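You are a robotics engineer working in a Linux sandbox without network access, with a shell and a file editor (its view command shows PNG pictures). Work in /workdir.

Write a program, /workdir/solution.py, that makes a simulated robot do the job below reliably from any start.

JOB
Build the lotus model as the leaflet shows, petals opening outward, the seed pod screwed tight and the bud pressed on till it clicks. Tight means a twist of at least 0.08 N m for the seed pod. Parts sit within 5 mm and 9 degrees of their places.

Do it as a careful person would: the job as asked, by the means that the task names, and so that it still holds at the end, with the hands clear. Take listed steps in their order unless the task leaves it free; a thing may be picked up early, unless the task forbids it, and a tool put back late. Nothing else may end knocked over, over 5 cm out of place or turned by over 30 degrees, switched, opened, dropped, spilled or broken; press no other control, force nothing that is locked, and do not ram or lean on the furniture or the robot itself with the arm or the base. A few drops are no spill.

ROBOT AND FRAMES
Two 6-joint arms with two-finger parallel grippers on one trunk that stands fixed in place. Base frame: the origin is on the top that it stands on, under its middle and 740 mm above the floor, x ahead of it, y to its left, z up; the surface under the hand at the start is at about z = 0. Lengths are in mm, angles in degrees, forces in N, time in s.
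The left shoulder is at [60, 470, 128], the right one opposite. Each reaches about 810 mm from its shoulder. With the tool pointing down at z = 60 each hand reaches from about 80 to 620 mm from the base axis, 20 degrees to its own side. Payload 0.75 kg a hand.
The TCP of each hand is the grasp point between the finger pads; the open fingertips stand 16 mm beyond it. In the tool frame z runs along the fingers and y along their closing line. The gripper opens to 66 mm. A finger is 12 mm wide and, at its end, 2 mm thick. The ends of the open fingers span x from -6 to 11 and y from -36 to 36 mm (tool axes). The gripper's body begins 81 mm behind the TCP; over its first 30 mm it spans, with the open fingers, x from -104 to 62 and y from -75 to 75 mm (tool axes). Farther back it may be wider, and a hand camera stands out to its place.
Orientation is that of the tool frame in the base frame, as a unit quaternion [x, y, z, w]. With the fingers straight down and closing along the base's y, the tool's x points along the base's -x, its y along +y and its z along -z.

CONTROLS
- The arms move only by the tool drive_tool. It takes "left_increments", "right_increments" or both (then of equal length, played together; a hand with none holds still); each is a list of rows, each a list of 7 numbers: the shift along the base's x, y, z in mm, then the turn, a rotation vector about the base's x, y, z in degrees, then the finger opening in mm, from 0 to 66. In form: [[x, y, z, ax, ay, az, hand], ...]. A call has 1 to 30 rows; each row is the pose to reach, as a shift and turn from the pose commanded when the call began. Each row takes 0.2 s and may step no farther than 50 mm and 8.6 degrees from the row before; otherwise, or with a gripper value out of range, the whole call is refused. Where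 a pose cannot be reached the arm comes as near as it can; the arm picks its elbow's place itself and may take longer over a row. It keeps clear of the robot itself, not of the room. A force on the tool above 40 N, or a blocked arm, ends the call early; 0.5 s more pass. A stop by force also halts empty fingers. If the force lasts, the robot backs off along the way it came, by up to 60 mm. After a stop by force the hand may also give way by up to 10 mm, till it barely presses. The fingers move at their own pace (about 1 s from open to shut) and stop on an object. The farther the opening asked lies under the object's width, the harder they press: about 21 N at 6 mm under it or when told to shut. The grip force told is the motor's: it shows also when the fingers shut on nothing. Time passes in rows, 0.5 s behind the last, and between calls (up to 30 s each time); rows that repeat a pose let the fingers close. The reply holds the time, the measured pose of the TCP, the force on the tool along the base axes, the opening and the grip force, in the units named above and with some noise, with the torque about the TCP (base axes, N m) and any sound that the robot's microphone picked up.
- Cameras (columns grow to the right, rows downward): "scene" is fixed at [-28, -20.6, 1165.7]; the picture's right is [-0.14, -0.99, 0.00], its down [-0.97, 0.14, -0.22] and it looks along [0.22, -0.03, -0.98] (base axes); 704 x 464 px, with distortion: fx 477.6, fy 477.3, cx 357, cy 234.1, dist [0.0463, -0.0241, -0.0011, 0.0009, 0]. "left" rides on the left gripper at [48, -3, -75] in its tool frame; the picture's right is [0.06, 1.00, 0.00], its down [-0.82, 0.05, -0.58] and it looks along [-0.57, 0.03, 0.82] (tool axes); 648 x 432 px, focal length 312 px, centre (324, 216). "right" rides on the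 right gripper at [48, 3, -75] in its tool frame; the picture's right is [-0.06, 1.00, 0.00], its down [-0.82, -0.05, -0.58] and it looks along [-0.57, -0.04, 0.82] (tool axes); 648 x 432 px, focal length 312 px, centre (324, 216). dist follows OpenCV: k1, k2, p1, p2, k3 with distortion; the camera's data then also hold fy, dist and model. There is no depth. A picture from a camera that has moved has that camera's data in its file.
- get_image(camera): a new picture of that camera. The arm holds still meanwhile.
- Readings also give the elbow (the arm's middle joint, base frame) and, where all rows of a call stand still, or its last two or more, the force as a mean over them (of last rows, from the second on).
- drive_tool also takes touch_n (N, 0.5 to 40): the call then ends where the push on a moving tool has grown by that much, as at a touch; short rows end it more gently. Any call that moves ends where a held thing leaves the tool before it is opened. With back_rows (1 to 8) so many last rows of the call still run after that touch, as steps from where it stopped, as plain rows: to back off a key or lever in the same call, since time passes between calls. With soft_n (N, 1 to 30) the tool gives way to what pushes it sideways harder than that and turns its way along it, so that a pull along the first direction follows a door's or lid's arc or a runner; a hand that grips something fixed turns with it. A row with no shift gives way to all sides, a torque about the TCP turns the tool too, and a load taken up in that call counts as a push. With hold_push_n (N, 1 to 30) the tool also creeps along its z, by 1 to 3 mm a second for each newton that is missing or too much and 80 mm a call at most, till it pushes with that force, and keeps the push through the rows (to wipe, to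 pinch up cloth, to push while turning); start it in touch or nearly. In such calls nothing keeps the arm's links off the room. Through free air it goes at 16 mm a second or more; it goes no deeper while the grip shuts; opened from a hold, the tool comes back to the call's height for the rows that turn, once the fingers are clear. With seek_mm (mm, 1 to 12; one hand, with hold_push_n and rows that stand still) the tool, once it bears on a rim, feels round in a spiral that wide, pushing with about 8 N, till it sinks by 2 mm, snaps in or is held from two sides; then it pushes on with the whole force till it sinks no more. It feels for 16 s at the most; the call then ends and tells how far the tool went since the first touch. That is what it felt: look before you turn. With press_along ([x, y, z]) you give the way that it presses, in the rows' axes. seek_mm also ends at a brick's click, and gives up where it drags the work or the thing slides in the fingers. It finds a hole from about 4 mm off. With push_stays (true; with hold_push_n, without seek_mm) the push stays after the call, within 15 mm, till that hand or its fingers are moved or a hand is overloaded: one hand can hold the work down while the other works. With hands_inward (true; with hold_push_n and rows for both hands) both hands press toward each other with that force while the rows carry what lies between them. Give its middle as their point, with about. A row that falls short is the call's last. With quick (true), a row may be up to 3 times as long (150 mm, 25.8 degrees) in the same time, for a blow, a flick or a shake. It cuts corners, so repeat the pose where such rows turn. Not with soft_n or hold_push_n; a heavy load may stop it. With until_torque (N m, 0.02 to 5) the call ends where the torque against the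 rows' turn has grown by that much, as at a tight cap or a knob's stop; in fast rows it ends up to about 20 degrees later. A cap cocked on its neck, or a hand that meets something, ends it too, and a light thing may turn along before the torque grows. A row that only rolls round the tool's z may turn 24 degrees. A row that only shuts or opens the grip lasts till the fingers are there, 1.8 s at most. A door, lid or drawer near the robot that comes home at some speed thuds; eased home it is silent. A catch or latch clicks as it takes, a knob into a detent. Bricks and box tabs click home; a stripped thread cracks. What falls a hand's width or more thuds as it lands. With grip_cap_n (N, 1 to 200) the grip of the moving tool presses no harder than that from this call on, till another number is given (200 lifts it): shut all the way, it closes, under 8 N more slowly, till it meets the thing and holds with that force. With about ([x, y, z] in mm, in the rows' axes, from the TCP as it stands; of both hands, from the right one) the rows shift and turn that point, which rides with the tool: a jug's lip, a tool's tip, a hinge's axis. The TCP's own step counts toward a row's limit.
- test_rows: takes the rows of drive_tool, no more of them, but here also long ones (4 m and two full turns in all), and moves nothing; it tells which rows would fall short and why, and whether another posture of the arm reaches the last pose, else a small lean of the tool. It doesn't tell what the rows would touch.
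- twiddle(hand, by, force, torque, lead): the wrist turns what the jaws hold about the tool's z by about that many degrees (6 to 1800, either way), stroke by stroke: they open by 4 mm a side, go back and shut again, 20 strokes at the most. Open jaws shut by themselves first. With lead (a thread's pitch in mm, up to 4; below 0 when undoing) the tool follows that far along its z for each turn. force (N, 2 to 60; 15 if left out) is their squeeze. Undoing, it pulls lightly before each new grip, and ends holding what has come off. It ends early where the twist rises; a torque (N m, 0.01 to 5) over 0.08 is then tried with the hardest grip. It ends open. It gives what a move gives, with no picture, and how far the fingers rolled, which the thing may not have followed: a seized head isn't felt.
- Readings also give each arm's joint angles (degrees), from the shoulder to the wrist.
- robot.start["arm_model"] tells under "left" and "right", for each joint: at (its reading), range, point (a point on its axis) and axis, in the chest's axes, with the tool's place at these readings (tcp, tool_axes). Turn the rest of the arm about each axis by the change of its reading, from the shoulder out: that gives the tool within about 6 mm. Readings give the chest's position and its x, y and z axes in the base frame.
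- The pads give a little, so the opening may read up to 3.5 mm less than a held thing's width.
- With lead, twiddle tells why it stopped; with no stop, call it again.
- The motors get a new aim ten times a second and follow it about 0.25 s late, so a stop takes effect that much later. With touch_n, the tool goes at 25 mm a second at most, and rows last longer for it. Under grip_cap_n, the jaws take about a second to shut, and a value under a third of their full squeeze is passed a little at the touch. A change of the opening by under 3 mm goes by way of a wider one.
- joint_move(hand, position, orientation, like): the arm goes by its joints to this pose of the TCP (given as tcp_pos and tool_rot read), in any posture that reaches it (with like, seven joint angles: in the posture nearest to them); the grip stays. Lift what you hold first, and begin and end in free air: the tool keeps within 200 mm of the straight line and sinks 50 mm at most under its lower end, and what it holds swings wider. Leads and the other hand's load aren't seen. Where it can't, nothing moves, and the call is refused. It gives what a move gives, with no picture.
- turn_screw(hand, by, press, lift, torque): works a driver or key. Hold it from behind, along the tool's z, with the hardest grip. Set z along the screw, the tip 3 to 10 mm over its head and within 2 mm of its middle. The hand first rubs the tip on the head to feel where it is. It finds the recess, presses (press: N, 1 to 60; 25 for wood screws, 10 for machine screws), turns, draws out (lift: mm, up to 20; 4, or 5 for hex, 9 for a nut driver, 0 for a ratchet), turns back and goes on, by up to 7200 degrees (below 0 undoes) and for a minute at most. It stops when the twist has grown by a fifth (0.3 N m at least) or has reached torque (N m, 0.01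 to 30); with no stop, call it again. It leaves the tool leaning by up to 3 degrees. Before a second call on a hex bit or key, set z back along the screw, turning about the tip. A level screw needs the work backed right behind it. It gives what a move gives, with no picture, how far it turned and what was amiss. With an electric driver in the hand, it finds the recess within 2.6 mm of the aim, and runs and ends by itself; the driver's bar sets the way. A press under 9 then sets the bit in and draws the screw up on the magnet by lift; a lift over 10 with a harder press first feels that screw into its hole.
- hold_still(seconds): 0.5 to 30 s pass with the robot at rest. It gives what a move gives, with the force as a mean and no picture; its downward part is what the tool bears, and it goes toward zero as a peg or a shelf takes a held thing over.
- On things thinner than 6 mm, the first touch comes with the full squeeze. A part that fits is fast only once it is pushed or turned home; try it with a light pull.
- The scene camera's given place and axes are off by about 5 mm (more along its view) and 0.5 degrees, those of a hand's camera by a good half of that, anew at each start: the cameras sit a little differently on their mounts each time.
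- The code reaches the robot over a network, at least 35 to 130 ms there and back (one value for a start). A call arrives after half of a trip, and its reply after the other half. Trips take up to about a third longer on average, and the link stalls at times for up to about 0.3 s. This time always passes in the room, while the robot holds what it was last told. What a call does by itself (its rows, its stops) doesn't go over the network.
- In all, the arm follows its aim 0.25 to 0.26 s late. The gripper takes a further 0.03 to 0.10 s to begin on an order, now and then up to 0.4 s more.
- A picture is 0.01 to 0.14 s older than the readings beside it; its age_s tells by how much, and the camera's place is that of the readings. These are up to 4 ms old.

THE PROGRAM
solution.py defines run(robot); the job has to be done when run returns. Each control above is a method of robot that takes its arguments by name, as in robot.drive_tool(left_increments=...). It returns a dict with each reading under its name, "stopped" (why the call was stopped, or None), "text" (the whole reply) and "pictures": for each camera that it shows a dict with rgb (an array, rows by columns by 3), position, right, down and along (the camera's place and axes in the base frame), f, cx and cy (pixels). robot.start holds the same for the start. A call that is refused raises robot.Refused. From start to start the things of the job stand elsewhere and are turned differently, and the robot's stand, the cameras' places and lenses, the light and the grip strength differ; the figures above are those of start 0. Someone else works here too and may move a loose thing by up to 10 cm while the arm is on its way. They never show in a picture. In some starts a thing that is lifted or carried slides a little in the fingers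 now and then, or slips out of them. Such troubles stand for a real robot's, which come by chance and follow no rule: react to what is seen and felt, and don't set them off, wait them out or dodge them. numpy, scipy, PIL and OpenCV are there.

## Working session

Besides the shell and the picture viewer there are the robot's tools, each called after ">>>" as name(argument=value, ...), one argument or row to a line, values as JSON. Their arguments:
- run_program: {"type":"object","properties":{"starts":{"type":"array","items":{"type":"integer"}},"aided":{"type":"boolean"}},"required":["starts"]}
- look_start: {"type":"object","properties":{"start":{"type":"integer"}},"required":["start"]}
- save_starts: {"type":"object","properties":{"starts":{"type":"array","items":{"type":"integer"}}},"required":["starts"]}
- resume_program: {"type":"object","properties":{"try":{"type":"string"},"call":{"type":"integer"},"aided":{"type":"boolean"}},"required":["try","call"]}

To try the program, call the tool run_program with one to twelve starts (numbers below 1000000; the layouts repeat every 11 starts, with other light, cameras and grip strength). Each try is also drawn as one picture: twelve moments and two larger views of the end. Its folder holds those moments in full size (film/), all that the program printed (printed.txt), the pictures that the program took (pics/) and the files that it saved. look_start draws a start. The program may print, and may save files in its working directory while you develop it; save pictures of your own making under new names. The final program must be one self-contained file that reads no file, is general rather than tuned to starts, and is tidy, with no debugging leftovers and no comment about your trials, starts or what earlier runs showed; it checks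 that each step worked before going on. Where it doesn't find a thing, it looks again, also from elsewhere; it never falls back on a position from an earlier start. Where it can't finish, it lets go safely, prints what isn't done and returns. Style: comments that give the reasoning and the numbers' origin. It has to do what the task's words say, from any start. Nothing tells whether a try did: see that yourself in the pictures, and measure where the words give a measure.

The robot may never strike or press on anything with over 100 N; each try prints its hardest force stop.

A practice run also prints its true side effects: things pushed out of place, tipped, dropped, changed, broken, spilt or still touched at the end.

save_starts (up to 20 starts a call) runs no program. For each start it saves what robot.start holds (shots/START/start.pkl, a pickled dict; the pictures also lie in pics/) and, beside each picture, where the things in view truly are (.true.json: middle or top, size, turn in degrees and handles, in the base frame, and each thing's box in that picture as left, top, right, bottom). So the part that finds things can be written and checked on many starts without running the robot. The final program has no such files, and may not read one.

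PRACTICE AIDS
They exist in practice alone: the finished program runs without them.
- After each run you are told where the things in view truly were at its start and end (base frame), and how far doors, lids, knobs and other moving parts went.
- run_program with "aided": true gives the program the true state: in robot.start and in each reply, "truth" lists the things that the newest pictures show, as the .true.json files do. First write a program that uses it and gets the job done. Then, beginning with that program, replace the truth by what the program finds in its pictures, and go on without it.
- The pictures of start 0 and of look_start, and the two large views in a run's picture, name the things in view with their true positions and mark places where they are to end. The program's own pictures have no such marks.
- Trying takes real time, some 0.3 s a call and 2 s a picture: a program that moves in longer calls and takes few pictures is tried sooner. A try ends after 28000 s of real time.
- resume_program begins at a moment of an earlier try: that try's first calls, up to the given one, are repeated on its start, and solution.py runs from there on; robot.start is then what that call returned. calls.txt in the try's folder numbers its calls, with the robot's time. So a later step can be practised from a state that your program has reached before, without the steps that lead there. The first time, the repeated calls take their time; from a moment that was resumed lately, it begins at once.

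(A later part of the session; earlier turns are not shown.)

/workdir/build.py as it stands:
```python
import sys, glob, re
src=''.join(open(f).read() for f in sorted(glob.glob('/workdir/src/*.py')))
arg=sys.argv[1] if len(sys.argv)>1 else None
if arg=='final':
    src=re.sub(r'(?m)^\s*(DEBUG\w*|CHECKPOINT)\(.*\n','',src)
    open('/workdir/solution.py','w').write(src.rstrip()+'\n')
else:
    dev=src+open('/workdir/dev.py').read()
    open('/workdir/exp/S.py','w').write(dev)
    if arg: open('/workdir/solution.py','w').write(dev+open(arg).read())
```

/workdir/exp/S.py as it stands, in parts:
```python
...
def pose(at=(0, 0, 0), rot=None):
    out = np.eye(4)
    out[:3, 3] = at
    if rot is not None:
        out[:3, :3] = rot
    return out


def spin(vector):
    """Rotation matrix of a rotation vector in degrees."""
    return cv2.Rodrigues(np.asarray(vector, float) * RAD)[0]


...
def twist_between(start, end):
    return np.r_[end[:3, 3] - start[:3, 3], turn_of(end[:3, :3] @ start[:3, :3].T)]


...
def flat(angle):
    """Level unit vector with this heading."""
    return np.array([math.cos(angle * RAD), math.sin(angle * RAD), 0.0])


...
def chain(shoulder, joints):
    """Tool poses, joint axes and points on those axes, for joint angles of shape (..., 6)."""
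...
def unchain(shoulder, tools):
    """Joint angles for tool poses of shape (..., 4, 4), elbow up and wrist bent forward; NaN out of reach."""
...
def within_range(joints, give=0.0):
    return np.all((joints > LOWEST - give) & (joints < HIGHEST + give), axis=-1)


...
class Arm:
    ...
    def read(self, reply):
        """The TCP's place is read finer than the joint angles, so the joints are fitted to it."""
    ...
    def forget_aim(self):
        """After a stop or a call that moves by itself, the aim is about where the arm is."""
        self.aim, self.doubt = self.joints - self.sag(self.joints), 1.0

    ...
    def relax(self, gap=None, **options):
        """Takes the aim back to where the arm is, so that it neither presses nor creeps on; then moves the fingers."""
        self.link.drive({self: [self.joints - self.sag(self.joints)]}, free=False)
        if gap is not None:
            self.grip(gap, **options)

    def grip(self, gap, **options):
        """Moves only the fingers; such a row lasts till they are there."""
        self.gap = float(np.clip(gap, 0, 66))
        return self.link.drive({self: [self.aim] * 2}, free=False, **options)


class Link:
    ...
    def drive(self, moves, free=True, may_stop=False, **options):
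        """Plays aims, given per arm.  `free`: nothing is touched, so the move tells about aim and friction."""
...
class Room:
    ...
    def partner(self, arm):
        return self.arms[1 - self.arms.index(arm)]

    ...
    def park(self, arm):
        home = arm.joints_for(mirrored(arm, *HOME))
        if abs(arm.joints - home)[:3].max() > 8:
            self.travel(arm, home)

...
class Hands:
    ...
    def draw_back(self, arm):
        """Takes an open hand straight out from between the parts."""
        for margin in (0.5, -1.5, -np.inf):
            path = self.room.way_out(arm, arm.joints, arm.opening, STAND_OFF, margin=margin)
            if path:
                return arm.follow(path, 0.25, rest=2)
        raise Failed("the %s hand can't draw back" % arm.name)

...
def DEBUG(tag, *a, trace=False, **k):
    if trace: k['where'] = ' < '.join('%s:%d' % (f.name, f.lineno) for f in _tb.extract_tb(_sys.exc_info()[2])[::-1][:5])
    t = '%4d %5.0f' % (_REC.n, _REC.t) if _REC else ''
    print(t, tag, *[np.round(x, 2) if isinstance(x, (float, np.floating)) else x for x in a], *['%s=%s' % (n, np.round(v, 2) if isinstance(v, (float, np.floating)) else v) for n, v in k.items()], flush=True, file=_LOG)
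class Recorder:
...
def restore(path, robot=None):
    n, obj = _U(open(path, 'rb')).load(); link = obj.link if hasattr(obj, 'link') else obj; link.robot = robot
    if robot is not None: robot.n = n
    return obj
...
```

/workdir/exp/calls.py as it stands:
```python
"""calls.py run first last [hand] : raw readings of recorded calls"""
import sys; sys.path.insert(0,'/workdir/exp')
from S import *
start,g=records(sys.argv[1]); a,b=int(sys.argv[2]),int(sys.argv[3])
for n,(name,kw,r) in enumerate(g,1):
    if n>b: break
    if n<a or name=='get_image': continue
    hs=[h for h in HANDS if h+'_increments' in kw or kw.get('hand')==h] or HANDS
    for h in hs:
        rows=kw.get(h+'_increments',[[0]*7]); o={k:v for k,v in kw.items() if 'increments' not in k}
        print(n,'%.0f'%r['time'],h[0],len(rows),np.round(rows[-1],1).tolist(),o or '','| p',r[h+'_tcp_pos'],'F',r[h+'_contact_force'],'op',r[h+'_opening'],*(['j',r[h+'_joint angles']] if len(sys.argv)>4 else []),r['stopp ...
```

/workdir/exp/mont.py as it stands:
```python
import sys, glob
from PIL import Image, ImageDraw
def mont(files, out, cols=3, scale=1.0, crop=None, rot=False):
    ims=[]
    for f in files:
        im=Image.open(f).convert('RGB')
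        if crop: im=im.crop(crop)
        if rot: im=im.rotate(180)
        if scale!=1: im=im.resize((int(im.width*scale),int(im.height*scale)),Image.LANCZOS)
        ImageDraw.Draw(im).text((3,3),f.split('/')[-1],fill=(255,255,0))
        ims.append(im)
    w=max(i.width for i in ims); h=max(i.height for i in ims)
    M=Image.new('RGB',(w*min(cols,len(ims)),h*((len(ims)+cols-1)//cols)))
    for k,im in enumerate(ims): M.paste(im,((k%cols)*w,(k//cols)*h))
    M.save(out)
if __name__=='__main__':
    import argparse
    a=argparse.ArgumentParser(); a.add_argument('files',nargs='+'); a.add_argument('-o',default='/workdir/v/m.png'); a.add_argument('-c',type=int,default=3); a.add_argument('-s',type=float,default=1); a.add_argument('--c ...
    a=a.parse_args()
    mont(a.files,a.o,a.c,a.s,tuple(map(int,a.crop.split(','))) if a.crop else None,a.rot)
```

```bash
cd /workdir && L(){ awk -v a=$2 -v b=$3 '$1>=a && $1<=b' runs/014_start$1/log.txt | sed 's/np.float64//g; s/  */ /g' | cut -c1-${4:-165}; }; L 23 389 406; echo; L 38 585 600; echo; L 26 100 196 130 | grep -v sight | head -70
```

```text
 389 713 watch 0.85 0.83 0.77 foot=[-0.59 0.62 0.54] held=[ 0.3 -1.3 -1.5 3.7 -0.9 0.3] base=[ 0.3 -0. -0.1 0.2] shift=[-0.5 1. 0.6]
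 389 713 sits large 0.85 171 [-0.59 0.62 0.54] [0.87 3.65 0.26]
 389 713 plan left [217. 497. 4.] across 0.55 1 15 1 8 cost=12.67 brushed=0
 392 723 sight large [(0.95)] moved=[ 0.1 -1. 0.6 -0.3 1.4 1.3]
 394 727 at grasp 0.5 [-0.6 -0.1 0.49 0.04 0.19 0.29]
 396 729 gripped across 0.55 1 15 1 8 opening=49.1 width=50.2
 398 731 sight large [(0.92)] moved=[-0.2 -0.3 0.1 0.8 -0.2 0.5]
 398 731 next left fit=inf relay=12.06 grasp=end 0 0 at=[ 220. -200. 150.]
 403 744 sight large [(0.2), (0.15), (0.2), (0.1), (0.13), (0.27), (0.06), (0.34)] moved=[ -4.6 1. 0.2 -7.2 -35.3 4.2]
 405 749 sight large [(0.33)] moved=[-1.4 -1.5 4.8 1.9 2.8 -0.4]
 405 749 TROUBLE the large petal is not where it was where=approach:1799 < hand_over:1840 < mount:2232 < build:2273

 585 1043 plan left [199. 558. 18.] across 0.45 -1 15 -1 5 cost=16.19 brushed=0
 587 1045 sight large [(0.6)] moved=[ 1.3 1.8 1.4 -9.7 3.7 -0. ]
 589 1049 at grasp 0.32 [-0.09 -0.43 -0.08 -0.34 -0.01 -0.1 ]
 591 1052 gripped across 0.45 -1 15 -1 5 opening=48.8 width=48.75
 593 1054 sight large [(0.74)] moved=[-0.4 -0.4 -4.9 1.5 15.6 0.2]
 593 1054 next left fit=inf relay=13.34 grasp=end 270 40 at=[ 220. -200. 150.]
 597 1064 sight large [(0.76)] moved=[-0.2 -0.1 -0.1 0.8 -0.1 -0.2]
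 599 1068 sight large [(0.24)] moved=[ 1.3 -0.2 -0.9 0.6 -2. -0.2]
 599 1068 TROUBLE the large petal is not where it was where=approach:1799 < hand_over:1840 < mount:2232 < build:2273

 100 192 next left fit=0.13 relay=inf grasp=None at=None
 101 194 lookout [ 33.47 51.35 51.46 61.3 78.09 -99.99] drag=[-7.07 7.07 0. ]
 105 200 watch 0.61 foot=[-1.25 -2.97 51.83] held=[-0.3 1.9 -1.2 -0.5 0.4 0.8] base=[-0.3 1.9 -1.2 0.8] shift=[-0.5 -0.6 0.8]
 105 200 watch 0.79 0.60 foot=[-1.27 -3.07 51.14] held=[-0. 0. 0.1 0. -0. 0. ] base=[-0.1 0. 0.4 0.1] shift=[-0.4 -0.4 0.3]
 108 204 watch 0.76 0.65 foot=[ 0.38 0.4 24.95] held=[-0. -0. 0.1 -0. -0.1 0. ] base=[ 0.1 -0.1 0.3 0. ] shift=[-0.8 -0. -0.2]
 109 206 peck 0 [0. 0.] felt=[-0.47 -0.58 16.35]
 111 206 watch 0.75 0.63 foot=[-1.08 -2.28 16.17] held=[-0. -0. 0.1 -0. -0.1 -0. ] base=[0.2 0.1 0.1 0. ] shift=[-0.9 -0.3 -0.2]
 115 210 watch 0.77 0.64 foot=[-0.94 -0.54 24.31] held=[-0. 0. 0.1 0. -0.1 0. ] base=[-0.1 -0. 0.1 -0. ] shift=[-0.9 -0.2 -0.3]
 116 213 peck 1 [0. 0.] felt=[-0.06 -0.9 14.39]
 118 213 watch 0.74 0.64 foot=[-0.86 -1.9 13.99] held=[-0. -0. 0.1 -0. -0.1 0. ] base=[ 0.1 -0. 0.1 0.1] shift=[-0.6 -0.5 -0.2]
 121 218 peck 2 [0. 0.] felt=[-0.73 -1.21 19.82]
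 124 220 watch 0.77 0.63 foot=[ 1.16 2.23 24.97] held=[-0. -0. 0.1 -0.1 -0.1 -0. ] base=[-0.1 -0.1 -0.3 -0.1] shift=[-1. 0.4 0.2]
 125 223 peck 3 [0. 1.1] felt=[ 0. 0.51 20.28]
 127 227 peck 4 [-0.65 -0.89] felt=[-1.1 -1.2 15.6]
 129 227 watch 0.75 0.64 foot=[-1.4 -2.39 15.66] held=[-0. -0. 0.1 -0. -0. 0. ] base=[0.1 0.2 0.2 0.1] shift=[-0.8 0.1 -0. ]
 133 230 watch 0.76 0.65 foot=[ 1.63 0.96 24.74] held=[-0. -0. 0.1 -0. -0.1 0. ] base=[-0. -0.3 -0.2 -0. ] shift=[-0.9 0. 0.2]
 134 233 peck 5 [1.05 0.34] felt=[ 1.39 0. 20.57]
 136 236 peck 6 [-1.05 0.34] felt=[-1.53 -0.67 20.45]
 139 238 watch 0.77 0.65 foot=[ 0.05 0.41 24.56] held=[-0. 0. 0.1 -0.1 -0.1 0.1] base=[-0.1 0.1 0. 0. ] shift=[-0.8 -0. 0.2]
 140 241 peck 7 [ 0.65 -0.89] felt=[ 0.35 -1.31 20.61]
 142 244 peck 8 [0. 0.] felt=[-0.93 -0.37 20.32]
 145 246 watch 0.78 0.66 foot=[ 1.28 4.32 27.81] held=[-0. -0. 0.1 -0.1 -0.1 -0.1] base=[ 0.2 -0. -0.2 -0. ] shift=[-0.9 0. 0.1]
 146 249 peck 9 [0. 2.] felt=[ 0.27 1.32 20.79]
 148 253 peck 10 [-0.88 -1.8 ] felt=[-0.89 -1.4 17.74]
 150 253 watch 0.75 0.63 foot=[-1.21 -2.43 17.31] held=[-0. -0. 0.1 -0.1 -0.1 0. ] base=[-0. 0.2 0.4 0.1] shift=[-1.1 -0.1 -0.5]
 154 256 watch 0.77 0.65 foot=[ 2.32 1.2 27.76] held=[-0. -0. 0.1 -0. -0. 0. ] base=[ 0.2 -0. -0.2 -0. ] shift=[-1.3 0.2 -0.2]
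 155 259 peck 11 [1.58 1.23] felt=[ 2.17 0.54 20.69]
 157 263 peck 12 [-1.96 -0.42] felt=[-1.13 -1.19 16.87]
 159 263 watch 0.74 0.62 foot=[-1.32 -2.55 16.61] held=[-0. -0. 0.1 -0. -0. -0. ] base=[-0.1 0.1 0.2 0. ] shift=[-1.2 -0.1 -0.4]
 163 267 watch 0.78 0.61 foot=[ 2.09 -0.14 25.87] held=[-0. -0. 0. -0. -0. -0.] base=[-0.1 -0.1 -0.3 -0. ] shift=[-1.3 0.4 -0.2]
 164 269 peck 13 [ 1.94 -0.48] felt=[ 2.45 -0.47 20.84]
 166 273 peck 14 [-1.53 1.29] felt=[-3.33 0.31 20.66]
 169 275 watch 0.76 0.63 foot=[ 1.62 0.43 24.61] held=[-0. -0. 0.1 -0. -0. 0. ] base=[-0. -0.1 -0.1 0.1] shift=[-1.2 0.3 -0. ]
 170 278 peck 15 [ 0.81 -1.83] felt=[ 0.78 -3.02 20.72]
 171 280 TROUBLE the flower stem would not go in where=enter:2012 < run:2084 < mount:2234 < build:2273
 175 284 next left fit=0.12 relay=inf grasp=None at=None
 177 289 lookout [ 82.06 43.71 63.57 -52.84 73.83 99.26] drag=[-5. 8.66 0. ]
 181 295 watch 0.60 foot=[ 0.09 -0.32 47.19] held=[ 0. -0. -1.1 -0.4 0.1 -0.4] base=[ 0. -0. -1.1 -0.4] shift=[ 1.4 -0.5 1.2]
 181 295 watch 0.75 0.60 foot=[ 0.81 1.28 46.81] held=[-0. -0. 0.1 -0.3 -0. -0.1] base=[0.1 0. 0.5 0.1] shift=[ 2.2 -0.7 0.1]
 184 299 watch 0.75 0.62 foot=[-0.01 1.98 25.33] held=[-0. -0. 0.2 -0.3 -0. -0. ] base=[ 0.2 -0.2 0.6 0.1] shift=[ 2.3 -0.5 -0.9]
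 185 301 peck 0 [0. 0.] felt=[-1.24 0.88 14.09]
 187 301 watch 0.74 0.64 foot=[-0.44 -1.11 14.15] held=[-0. 0.1 0. 0.3 0. 0.1] base=[-0.1 -0.1 -0.2 -0. ] shift=[ 1.9 0.1 -0.2]
 190 304 watch 0.76 0.61 foot=[-0.56 -0.97 0.5 ] held=[-0. 0. 0.1 -0. -0. -0. ] base=[0.1 0.1 0.4 0. ] shift=[ 2.4 -0. -1. ]
 196 311 watch 0.81 0.64 foot=[-0.09 -0.64 0.77] held=[-0.8 1.1 0.8 -0.7 -0.2 -0.3] base=[ 2.6 -5.2 -0.4 0.2] shift=[ 3.5 -0.4 -1.
 196 311 sits stem 0.81 454 [-0.09 -0.64 0.77] [ 0.59 -0.51 -0.26]
 196 311 plan right [ 324. -204. 19.] round 0 30 0 cost=1.03 brushed=0
```

```bash
cd /workdir && python3 exp/mont.py runs/014_start23/dv/0398* runs/014_start23/dv/0403* runs/014_start23/dv/0405* runs/014_start38/dv/0593* runs/014_start38/dv/0597* runs/014_start38/dv/0599* runs/014_start26/dv/0118_watch* -o v/a.jpg -c 3 -s 0.42; python3 exp/calls.py 014_start23 396 404 | sed 's/, /,/g' | cut -c1-140
```

```text
396 729 l 2 [0.0,0.0,0.0,0.0,0.0,0.0,0.0]  | p [217.4,485.1,22.9] F [2.6,-1.3,-0.1] op 49.1   
397 731 l 7 [2.0,-1.3,33.4,-0.5,-0.6,-0.4,0.0]  | p [217.5,484.1,53.5] F [0.1,-0.5,-5.6] op 49.1   
399 735 l 15 [190.3,-106.7,97.7,20.4,-6.8,-80.3,0.0]  | p [407.9,381.7,151.6] F [-6.5,3.5,-1.4] op 49.1   
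400 739 l 15 [-5.9,-401.3,89.6,58.4,-25.7,-92.3,0.0]  | p [407.5,-20.7,235.4] F [-3.6,10.0,-0.8] op 48.2   
401 743 l 15 [-173.8,-167.3,-87.7,22.8,-32.5,-33.3,0.0]  | p [233.9,-191.0,152.6] F [1.7,-3.0,2.8] op 48.2   
402 744 l 1 [1.1,0.4,17.3,-1.4,0.0,0.2,0.0]  | p [234.0,-190.9,152.3] F [-0.6,-2.2,-1.9] op 48.2   
404 749 r 20 [-59.0,151.8,-131.6,39.2,87.4,-70.2,50.0]  | p [227.7,-308.4,173.2] F [2.1,-0.9,4.8] op 49.9   
```

View /workdir/v/a.jpg

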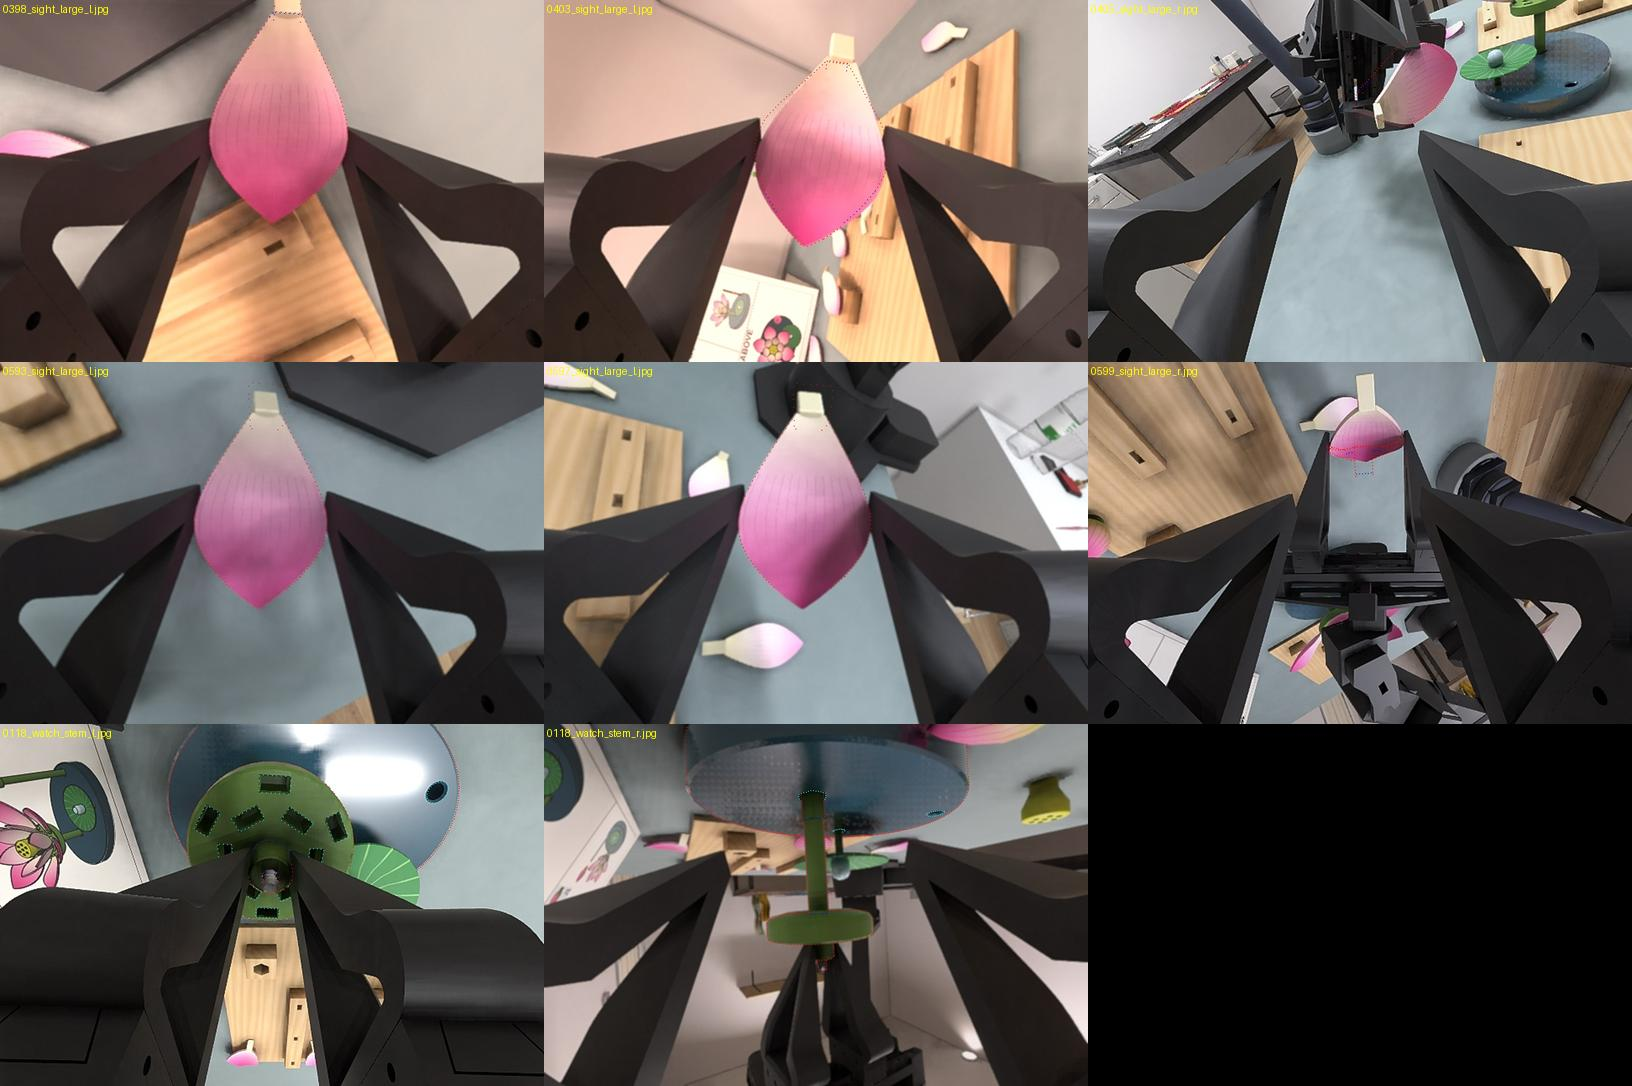

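```bash
cd /workdir && L(){ awk -v a=$2 -v b=$3 '$1>=a && $1<=b' runs/014_start$1/log.txt | sed 's/np.float64//g; s/  */ /g' | cut -c1-${4:-165}; }; L 36 826 925 135 | grep -v 'sight\|peck' | head -44; L 29 926 953 135 | head -20; python3 exp/mont.py runs/014_start36/dv/0840_watch* runs/014_start36/dv/1072_watch* runs/014_start29/dv/0930_watch* -o v/a.jpg -c 3 -s 0.42
```

```text
 829 1424 watch 0.49 0.23 foot=[10.51 1.61 40.62] held=[ 0.1 -0.3 0.1 0.3 0. 0.7] base=[-0.2 -0.4 -0. -1. ] shift=[ 0.5 0.7 -0.4]
 829 1424 watch 0.79 0.47 0.22 foot=[10.89 0.82 40.59] held=[ 0.1 0. -0.2 -0. 0.1 -0. ] base=[ 0. 0.1 -0.1 -0. ] shift=[0.5 1. 0.1]
 832 1428 watch 0.77 0.46 0.21 foot=[ 3.73 -0.38 17.51] held=[ 0.1 0. -0.2 0. -0.1 0. ] base=[-0.1 0.4 -0. 0.1] shift=[0.5 1.2 0.2]
 835 1431 watch 0.75 0.46 0.18 foot=[ 0.41 -0.56 7.59] held=[-0.1 0. -0. -0.1 0.1 -0. ] base=[-0.1 0.5 0.1 0.2] shift=[0.6 1. 0.1]
 838 1434 watch 0.73 0.34 0.12 foot=[0.85 0.05 0.14] held=[-0.1 0. -0.1 -0.1 0.1 -0.1] base=[ 0.1 0.1 -0. 0.1] shift=[0.6 0.9 0.3]
 840 1439 TROUBLE the flower stem is not where it was where=watch:1973 < follow:1987 < push_home:2024 < enter:2009 < run:2084
 855 1462 inspect base 0.46
 855 1462 sits stem 0.68 67 [0.43 1.05 0.35] [ 1.1 -0.63 -0.63]
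 855 1462 found; missing ['small']
 855 1462 next right fit=1.86 relay=inf grasp=None at=None
 857 1471 lookout [-45.28 5.82 90.28 -19.41 67.99 50.58] drag=[0. 0. 0.]
 861 1476 watch 0.48 0.20 foot=[ 7.87 2.42 42.81] held=[ 0.1 -0.6 -0.3 -0.3 0.5 1.1] base=[-0.5 0. 0.5 -1.1] shift=[ 0.3 0.7 -0.5]
 861 1476 watch 0.77 0.49 0.20 foot=[ 7.73 1.97 43.31] held=[ 0. 0. -0.1 0. 0.1 -0. ] base=[ 0. -0. -0.1 -0. ] shift=[0.3 1.1 0.1]
 864 1480 watch 0.77 0.46 0.21 foot=[ 3.66 -0.13 15.41] held=[-0. 0. -0.1 -0. 0. -0. ] base=[-0. 0.2 -0.1 0. ] shift=[0.3 0.8 0. ]
 867 1482 watch 0.75 0.44 0.16 foot=[ 0.58 -0.32 6.9 ] held=[-0.1 -0. 0.1 -0. 0.2 -0. ] base=[-0.1 0.3 0.1 0.1] shift=[0.5 1.1 0. ]
 869 1487 TROUBLE the flower stem is not where it was where=watch:1973 < follow:1987 < enter:2008 < run:2084 < mount:2234
 884 1509 inspect base 0.47
 884 1509 sits stem 0.66 68 [0.46 0.93 0.24] [ 0.98 -0.62 -0.26]
 884 1509 found; missing ['small']
 884 1509 next right fit=1.83 relay=inf grasp=None at=None
 886 1518 lookout [-50.14 14.21 67.3 -7.04 92.18 40.26] drag=[0. 0. 0.]
 890 1524 watch 0.29 0.19 foot=[10.15 1.07 40.54] held=[-0.6 -0.3 -0.3 -0.6 -0.1 -0. ] base=[-0.8 -1.7 0.7 -0.4] shift=[0.4 1.2 0.3]
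 890 1524 TROUBLE the flower stem is not where it was where=watch:1973 < locate:1978 < run:2081 < mount:2234 < build:2273
 912 1562 inspect base 0.5
 912 1562 sits stem 0.69 68 [0.52 0.98 0.56] [ 1.13 -0.69 -0.77]
 912 1562 found; missing ['small']
 924 1590 found; missing ['small']
 924 1590 plan right [ 141. -262. 2.] across 0.55 1 -15 1 5 cost=8.42 brushed=0
 926 1614 lookout [-18.94 27.79 95.85 -65.49 58.72 112.66] drag=[0. 0. 0.]
 930 1620 watch 0.29 foot=[ 5.82 0.65 47.23] held=[-2.4 -3.2 -0.2 -0.2 0.1 0.1] base=[-2.4 -3.2 -0.2 0.1] shift=[-0.6 -0.8 -0.1]
 930 1620 TROUBLE the base is not where it was where=watch:1973 < locate:1978 < run:2081 < mount:2234 < build:2273
 945 1642 inspect base 0.5
 945 1642 next right fit=0.22 relay=inf grasp=None at=None
 948 1653 lookout [-19.15 27.79 96.03 -65.66 58.49 112.76] drag=[0. 0. 0.]
 952 1658 watch 0.31 foot=[ 4.05 3.45 45.48] held=[-0.6 -3.5 -0.2 -0.3 0.1 -0.9] base=[-0.6 -3.5 -0.2 -0.9] shift=[-0.1 -0.9 -0.2]
 952 1658 TROUBLE the base is not where it was where=watch:1973 < locate:1978 < run:2081 < mount:2234 < build:2273Traceback (most recent call last):
  File "/workdir/exp/mont.py", line 20, in <module>
    mont(a.files,a.o,a.c,a.s,tuple(map(int,a.crop.split(','))) if a.crop else None,a.rot)
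    ~~~~^^^^^^^^^^^^^^^^^^^^^^^^^^^^^^^^^^^^^^^^^^^^^^^^^^^^^^^^^^^^^^^^^^^^^^^^^^^^^^^^^
  File "/workdir/exp/mont.py", line 6, in mont
    im=Image.open(f).convert('RGB')
       ~~~~~~~~~~^^^
    fp = builtins.open(filename, "rb")
FileNotFoundError: [Errno 2] No such file or directory: 'runs/014_start36/dv/0840_watch*'
```

View /workdir/v/a.jpg

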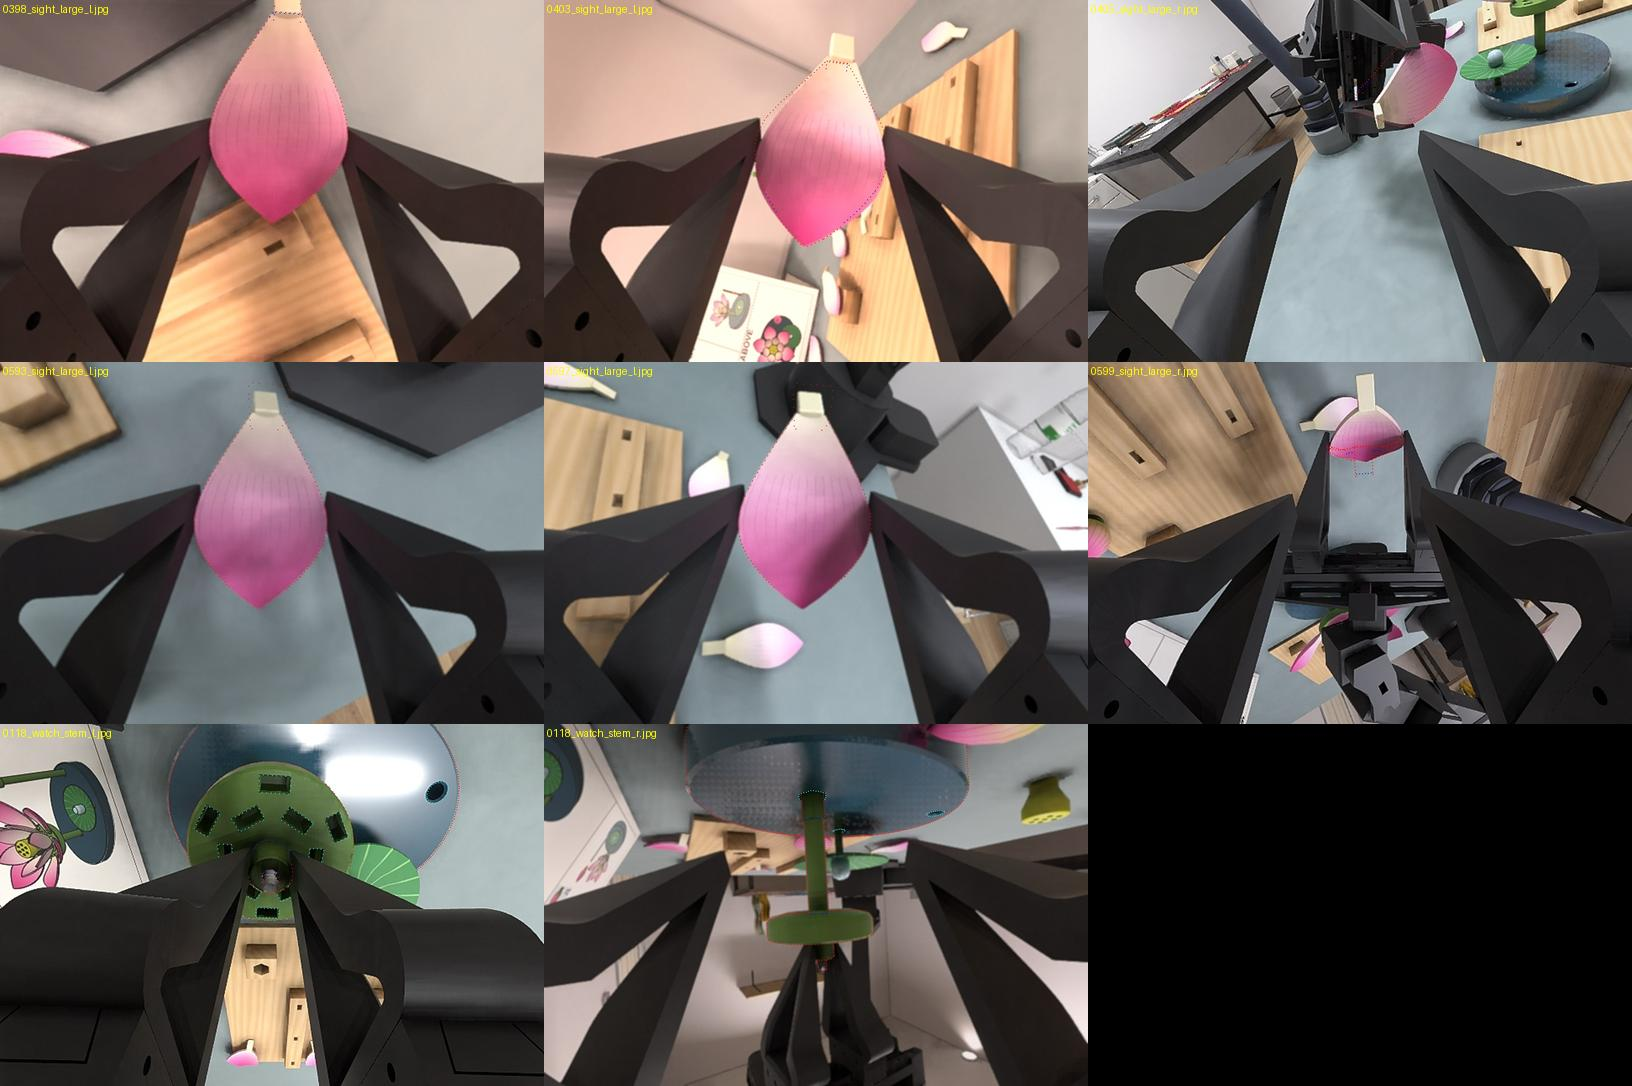

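```bash
cd /workdir && rm -f v/a.jpg; python3 exp/mont.py runs/014_start36/dv/0838_watch* runs/014_start36/dv/1072_watch* runs/014_start29/dv/0930_watch* -o v/a.jpg -c 3 -s 0.42; ls v/a.jpg
```

```text
v/a.jpg
```

View /workdir/v/a.jpg

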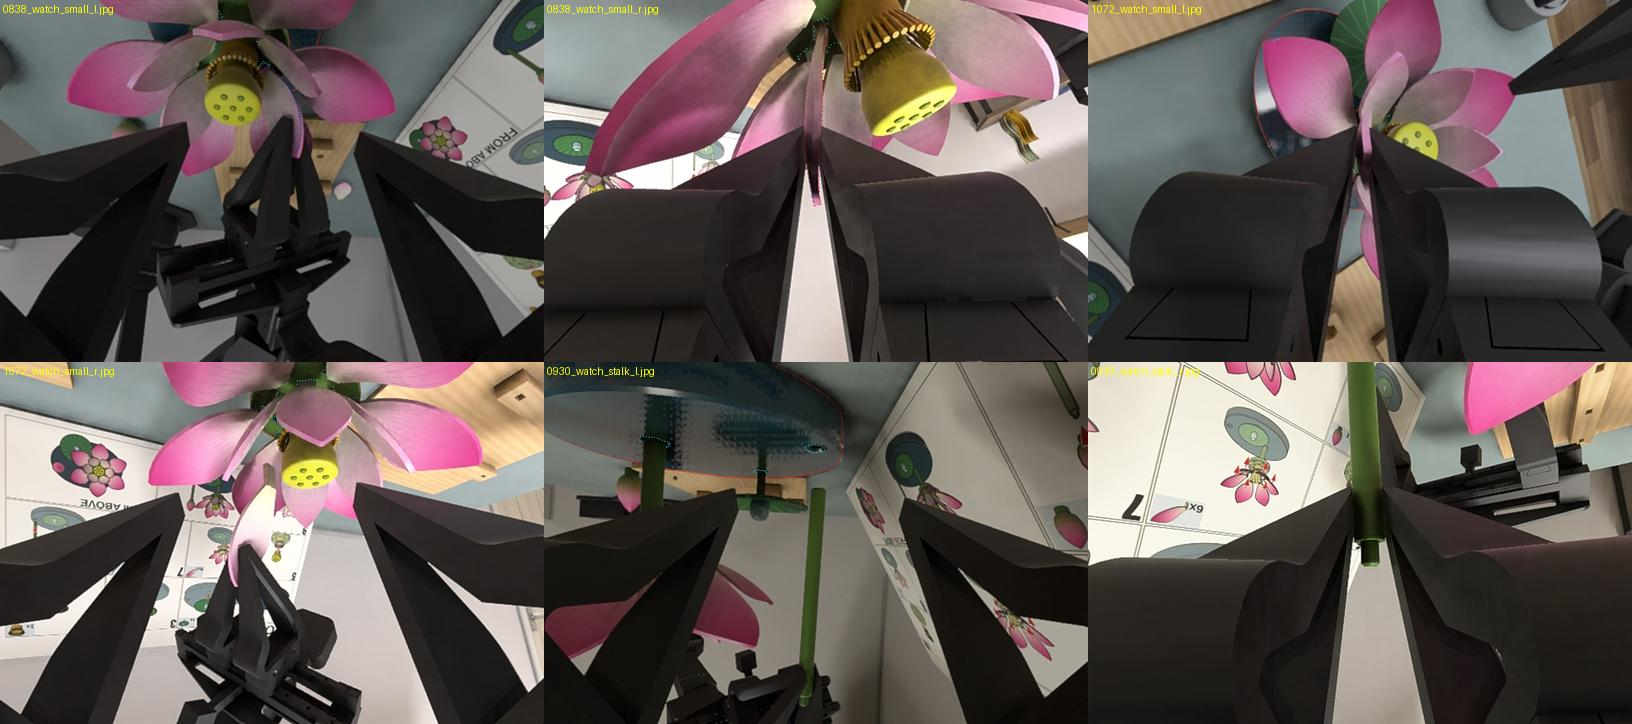

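```bash
cd /workdir && ls runs/014_start38/ck | grep -i 'snug' && cat > exp/e11.py <<'E'

def run(robot):
    robot = Recorder(robot)
    try:
        F = restore('/workdir/runs/014_start38/ck/0269_snug.ck', robot); arm = F.arm; link = F.link; h = arm.name
        for a in link.arms: a.read(robot.start) if 'left_tcp_pos' in robot.start else None
        r = robot._r.twiddle(hand=h, by=60, force=15, torque=0.11, lead=1.0); DEBUG('twiddle', r['text'])
        arm.read(r); arm.forget_aim(); arm.grip(44, grip_cap_n=200); arm.relax(0)
        def sweep(tag, step, n):
            for k in range(n):
                aim = np.r_[arm.aim[:5], arm.aim[5] + step]
                r = link.drive({arm: [aim] * 4}, free=False, may_stop=True)
                DEBUG(tag, k, 'aim', arm.aim[5], 'j', arm.joints[5], 'Mz', r[h + '_wrist_torque'][2], 'Fz', r[h + '_contact_force'][2], arm.opening)
        sweep('undo', -0.6, 45)
        sweep('do', 0.6, 20)
        r = link.drive({arm: [np.r_[arm.aim[:5], arm.aim[5] + k] for k in np.arange(1, 21) * 2.0]}, free=False, may_stop=True, until_torque=0.06); DEBUG('until', arm.joints[5], r['text'])
        sweep('more', 0.3, 6)
        sweep('undo', -0.6, 25)
        arm.relax(44); F.hands.draw_back(arm)
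        rng = np.random.default_rng(0); out = []
        other = F.room.partner(arm); F.room.park(arm); F.room.park(other)
        for arm in link.arms:
            r = link.drive({arm: [arm.aim] * 3}, free=False)
            first = chain(arm.shoulder, arm.aim)[0]
            for k in range(450 if arm.name == 'left' else 150):
                pole = k % 6 == 5
                centre = np.zeros(3) if pole else arm.shoulder * [1, 1, 0]
                head = rng.uniform(10, 80) * arm.side if pole else rng.uniform(-110, 50) * arm.side
                z = rng.choice([18, 18, 30, 60, 100, 160]); op = float(rng.choice([20, 45, 62]))
                rot = spin(Z * head) @ spin(X * rng.uniform(-35, 35)) @ spin(Y * (180 - rng.uniform(-45, 25))) @ spin(Z * rng.uniform(-150, 150))
                tools = [pose(centre + flat(head) * d + Z * z, rot) for d in np.r_[260, np.linspace(215, 75, 29)]]
                js = unchain(arm.shoulder, np.array(tools))
                if not within_range(js[:18], 3).all(): continue
                try: r = robot._r.test_rows(**{arm.name + '_increments': [[*twist_between(first, t).tolist(), op] for t in tools]})
                except robot.Refused as e: r = dict(text='REFUSED %s' % e)
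                out.append((arm.name, pole, op, tools, r['text']))
                if len(out) < 3: DEBUG('test', r['text'][:1500])
                _pk.dump(out, open('keep.pkl', 'wb'))
    except Exception: _tb.print_exc(file=_LOG)
E
python3 build.py exp/e11.py; sed -n 266,271p runs/014_start38/calls.txt
```

```text
0269_snug.ck
266 523.2 s drive_tool
267 526.1 s drive_tool
268 526.2 s get_image
269 526.3 s get_image
270 540.3 s twiddle
271 541.3 s drive_tool
```

>>> resume_program(
  try="014_start38",
  call=269,
)

```text
start 38: the program ran to its end; ended at 771 s after 680 calls; force stops 0; side effects: none; picture: runs/015_start38/film.png
truly, at the start (base frame, mm): blue pond base middle [274.0, 93.0, 13.0], turned 175.0 degrees; flower stem middle [463.0, 104.0, 58.0], turned 78.0 degrees; large petal middle [204.0, 341.0, 3.0], turned -145.0 degrees; large petal middle [200.0, 556.0, 3.0], turned 62.0 degrees; large petal middle [412.0, 233.0, 31.0], turned 151.0 degrees; large petal middle [388.0, 321.0, 21.0], turned 0.0 degrees; large petal middle [489.0, 373.0, 6.0], turned -8.0 degrees; large petal middle [323.0, 590.0, 3.0], turned 33.0 degrees; small petal middle [462.0, -409.0, 3.0], turned -53.0 degrees; small petal middle [217.0, -327.0, 3.0], turned 71.0 degrees; small petal middle [338.0, -406.0, 3.0], turned -5.0 degrees; small petal middle [187.0, -174.0, 3.0], turned 175.0 degrees; small petal middle [312.0, -72.0, 10.0], turned -133.0 degrees; small petal middle [488.0, -325.0, 6.0], turned -25.0 degrees; yellow stamen ring middle [523.0, -211.0, 12.0], turned 122.0 degrees; bud stalk middle [441.0, -245.0, 84.0], turned -90.0 degrees
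truly, at the end (base frame, mm): blue pond base middle [273.0, 93.0, 13.0], turned 175.0 degrees; flower stem middle [302.0, 79.0, 64.0], turned 180.0 degrees; large petal middle [204.0, 341.0, 3.0], turned -145.0 degrees; large petal middle [200.0, 556.0, 3.0], turned 62.0 degrees; large petal middle [412.0, 233.0, 31.0], turned 151.0 degrees; large petal middle [388.0, 321.0, 21.0], turned 0.0 degrees; large petal middle [489.0, 373.0, 6.0], turned -8.0 degrees; large petal middle [323.0, 590.0, 3.0], turned 33.0 degrees; small petal middle [462.0, -409.0, 3.0], turned -53.0 degrees; small petal middle [217.0, -327.0, 3.0], turned 71.0 degrees; small petal middle [338.0, -406.0, 3.0], turned -5.0 degrees; small petal middle [187.0, -174.0, 3.0], turned 175.0 degrees; small petal middle [312.0, -72.0, 10.0], turned -133.0 degrees; small petal middle [488.0, -325.0, 6.0], turned -25.0 degrees; yellow stamen ring middle [302.0, 79.0, 112.0], turned 89.0 degrees; bud stalk middle [441.0, -245.0, 84.0], turned -90.0 degrees
```

```bash
cd /workdir; grep -v '^left_\|^right_\|^chest\|^time' runs/015_start38/log.txt | cut -c1-260 | awk '/undo|do |more/{printf "%s ", $3" "$6" "$8" "$10" |"; if(++n%6==0) print ""; next} {print}' | head -60
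```

```text
 269   526 twiddle time: 540.0
fingers rolled: 13.0
strokes: 2
stopped: the twist at the wrist rose to the torque asked for
undo -98.12 -98.02 0.04 | undo -98.72 -98.52 0.0 | undo -99.32 -98.74 -0.03 | undo -99.92 -99.41 -0.02 | undo -100.52 -100.52 0.02 | undo -101.12 -100.62 0.01 | 
undo -101.72 -101.39 -0.01 | undo -102.32 -101.52 0.0 | undo -102.92 -102.6 -0.01 | undo -103.52 -102.92 -0.09 | undo -104.12 -103.74 0.0 | undo -104.72 -104.39 -0.01 | 
undo -105.32 -104.39 0.0 | undo -105.92 -105.03 -0.02 | undo -106.52 -105.84 -0.05 | undo -107.12 -106.23 -0.12 | undo -107.72 -106.62 -0.12 | undo -108.32 -107.32 -0.16 | 
undo -108.92 -107.92 -0.19 | undo -109.52 -108.6 -0.2 | undo -110.12 -109.2 -0.18 | undo -110.72 -109.2 -0.16 | undo -111.32 -110.32 -0.13 | undo -111.92 -110.93 -0.22 | 
undo -112.52 -111.6 -0.15 | undo -113.12 -112.22 -0.18 | undo -113.72 -112.21 -0.17 | undo -114.32 -112.82 -0.19 | undo -114.92 -113.51 -0.19 | undo -115.52 -114.11 -0.21 | 
undo -116.12 -114.89 -0.19 | undo -116.72 -115.62 -0.15 | undo -117.32 -116.4 -0.18 | undo -117.92 -116.69 -0.14 | undo -118.52 -117.5 -0.14 | undo -119.12 -118.31 -0.14 | 
undo -119.72 -118.31 -0.17 | undo -120.32 -119.11 -0.17 | undo -120.92 -119.84 -0.14 | undo -121.52 -120.71 -0.15 | undo -122.12 -121.0 -0.18 | undo -122.72 -121.94 -0.12 | 
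undo -123.32 -122.41 -0.09 | undo -123.92 -122.81 -0.12 | undo -124.52 -123.73 -0.14 | do -123.92 -123.43 -0.08 | do -123.32 -123.13 -0.02 | do -122.72 -122.62 -0.04 | 
do -122.12 -122.1 -0.03 | do -121.52 -121.61 0.02 | do -120.92 -120.91 0.0 | do -120.32 -119.93 -0.03 | do -119.72 -119.79 0.04 | do -119.12 -119.32 0.0 | 
do -118.52 -118.32 -0.01 | do -117.92 -117.9 0.05 | do -117.32 -117.61 0.02 | do -116.72 -116.91 -0.04 | do -116.12 -116.23 0.01 | do -115.52 -115.83 0.03 | 
do -114.92 -115.09 -0.02 | do -114.32 -114.21 0.02 | do -113.72 -113.94 0.07 | do -113.12 -113.62 0.06 | do -112.52 -113.2 0.1 |  338   638    reply drive_tool stopped in row 11 (left hand): the torque grew by the amount asked; the commanded pose is now the measured one {'stopped in row 11 (left hand)': 'the torque grew by the amount asked; the commanded pose is now the measured one'}
 338   638 until -94.71 time: 638.1
left joints allow a turn about the tool's z of: [270.0, -80.0]
stopped in row 11 (left hand): the torque grew by the amount asked; the commanded pose is now the measured one
more -94.41 -94.82 0.14 | 
more -94.11 -94.82 0.13 | more -93.81 -94.72 0.17 | more -93.51 -94.73 0.18 | more -93.21 -94.31 0.21 | more -92.91 -94.24 0.23 | undo -93.51 -94.24 0.2 | 
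undo -94.11 -94.22 0.18 | undo -94.71 -94.93 0.1 | undo -95.31 -94.91 0.1 | undo -95.91 -95.74 0.06 | undo -96.51 -96.31 0.02 | undo -97.11 -96.52 0.0 | 
undo -97.71 -97.22 -0.02 | undo -98.31 -98.0 -0.07 | undo -98.91 -98.52 -0.04 | undo -99.51 -99.6 0.02 | undo -100.11 -99.81 -0.04 | undo -100.71 -100.51 -0.05 | 
undo -101.31 -100.51 -0.04 | undo -101.91 -101.22 -0.05 | undo -102.51 -101.92 0.01 | undo -103.11 -103.01 0.02 | undo -103.71 -103.2 0.0 | undo -104.31 -103.81 0.01 | 
undo -104.91 -104.52 -0.07 | undo -105.51 -105.05 -0.08 | undo -106.11 -105.44 -0.06 | undo -106.71 -105.78 -0.15 | undo -107.31 -106.6 -0.15 | undo -107.91 -106.73 -0.13 | 
 375   694 test left hand would fall short: row 18, 19, 20, 21, 22, 23, 24, 25, 26, 27, 28, 29, 30 (row 18: the arm would meet the robot's body; short by 4.0 mm and 0.0 degrees; no clear posture reaches the last pose from here)
 375   694 test left hand would fall short: row 15, 16, 17, 18, 19, 20, 21, 22, 23, 24, 25, 26, 27, 28, 29, 30 (row 15: the arm would meet the robot's body; short by 4.0 mm and 0.0 degrees; no clear posture reaches the last pose from here)
```

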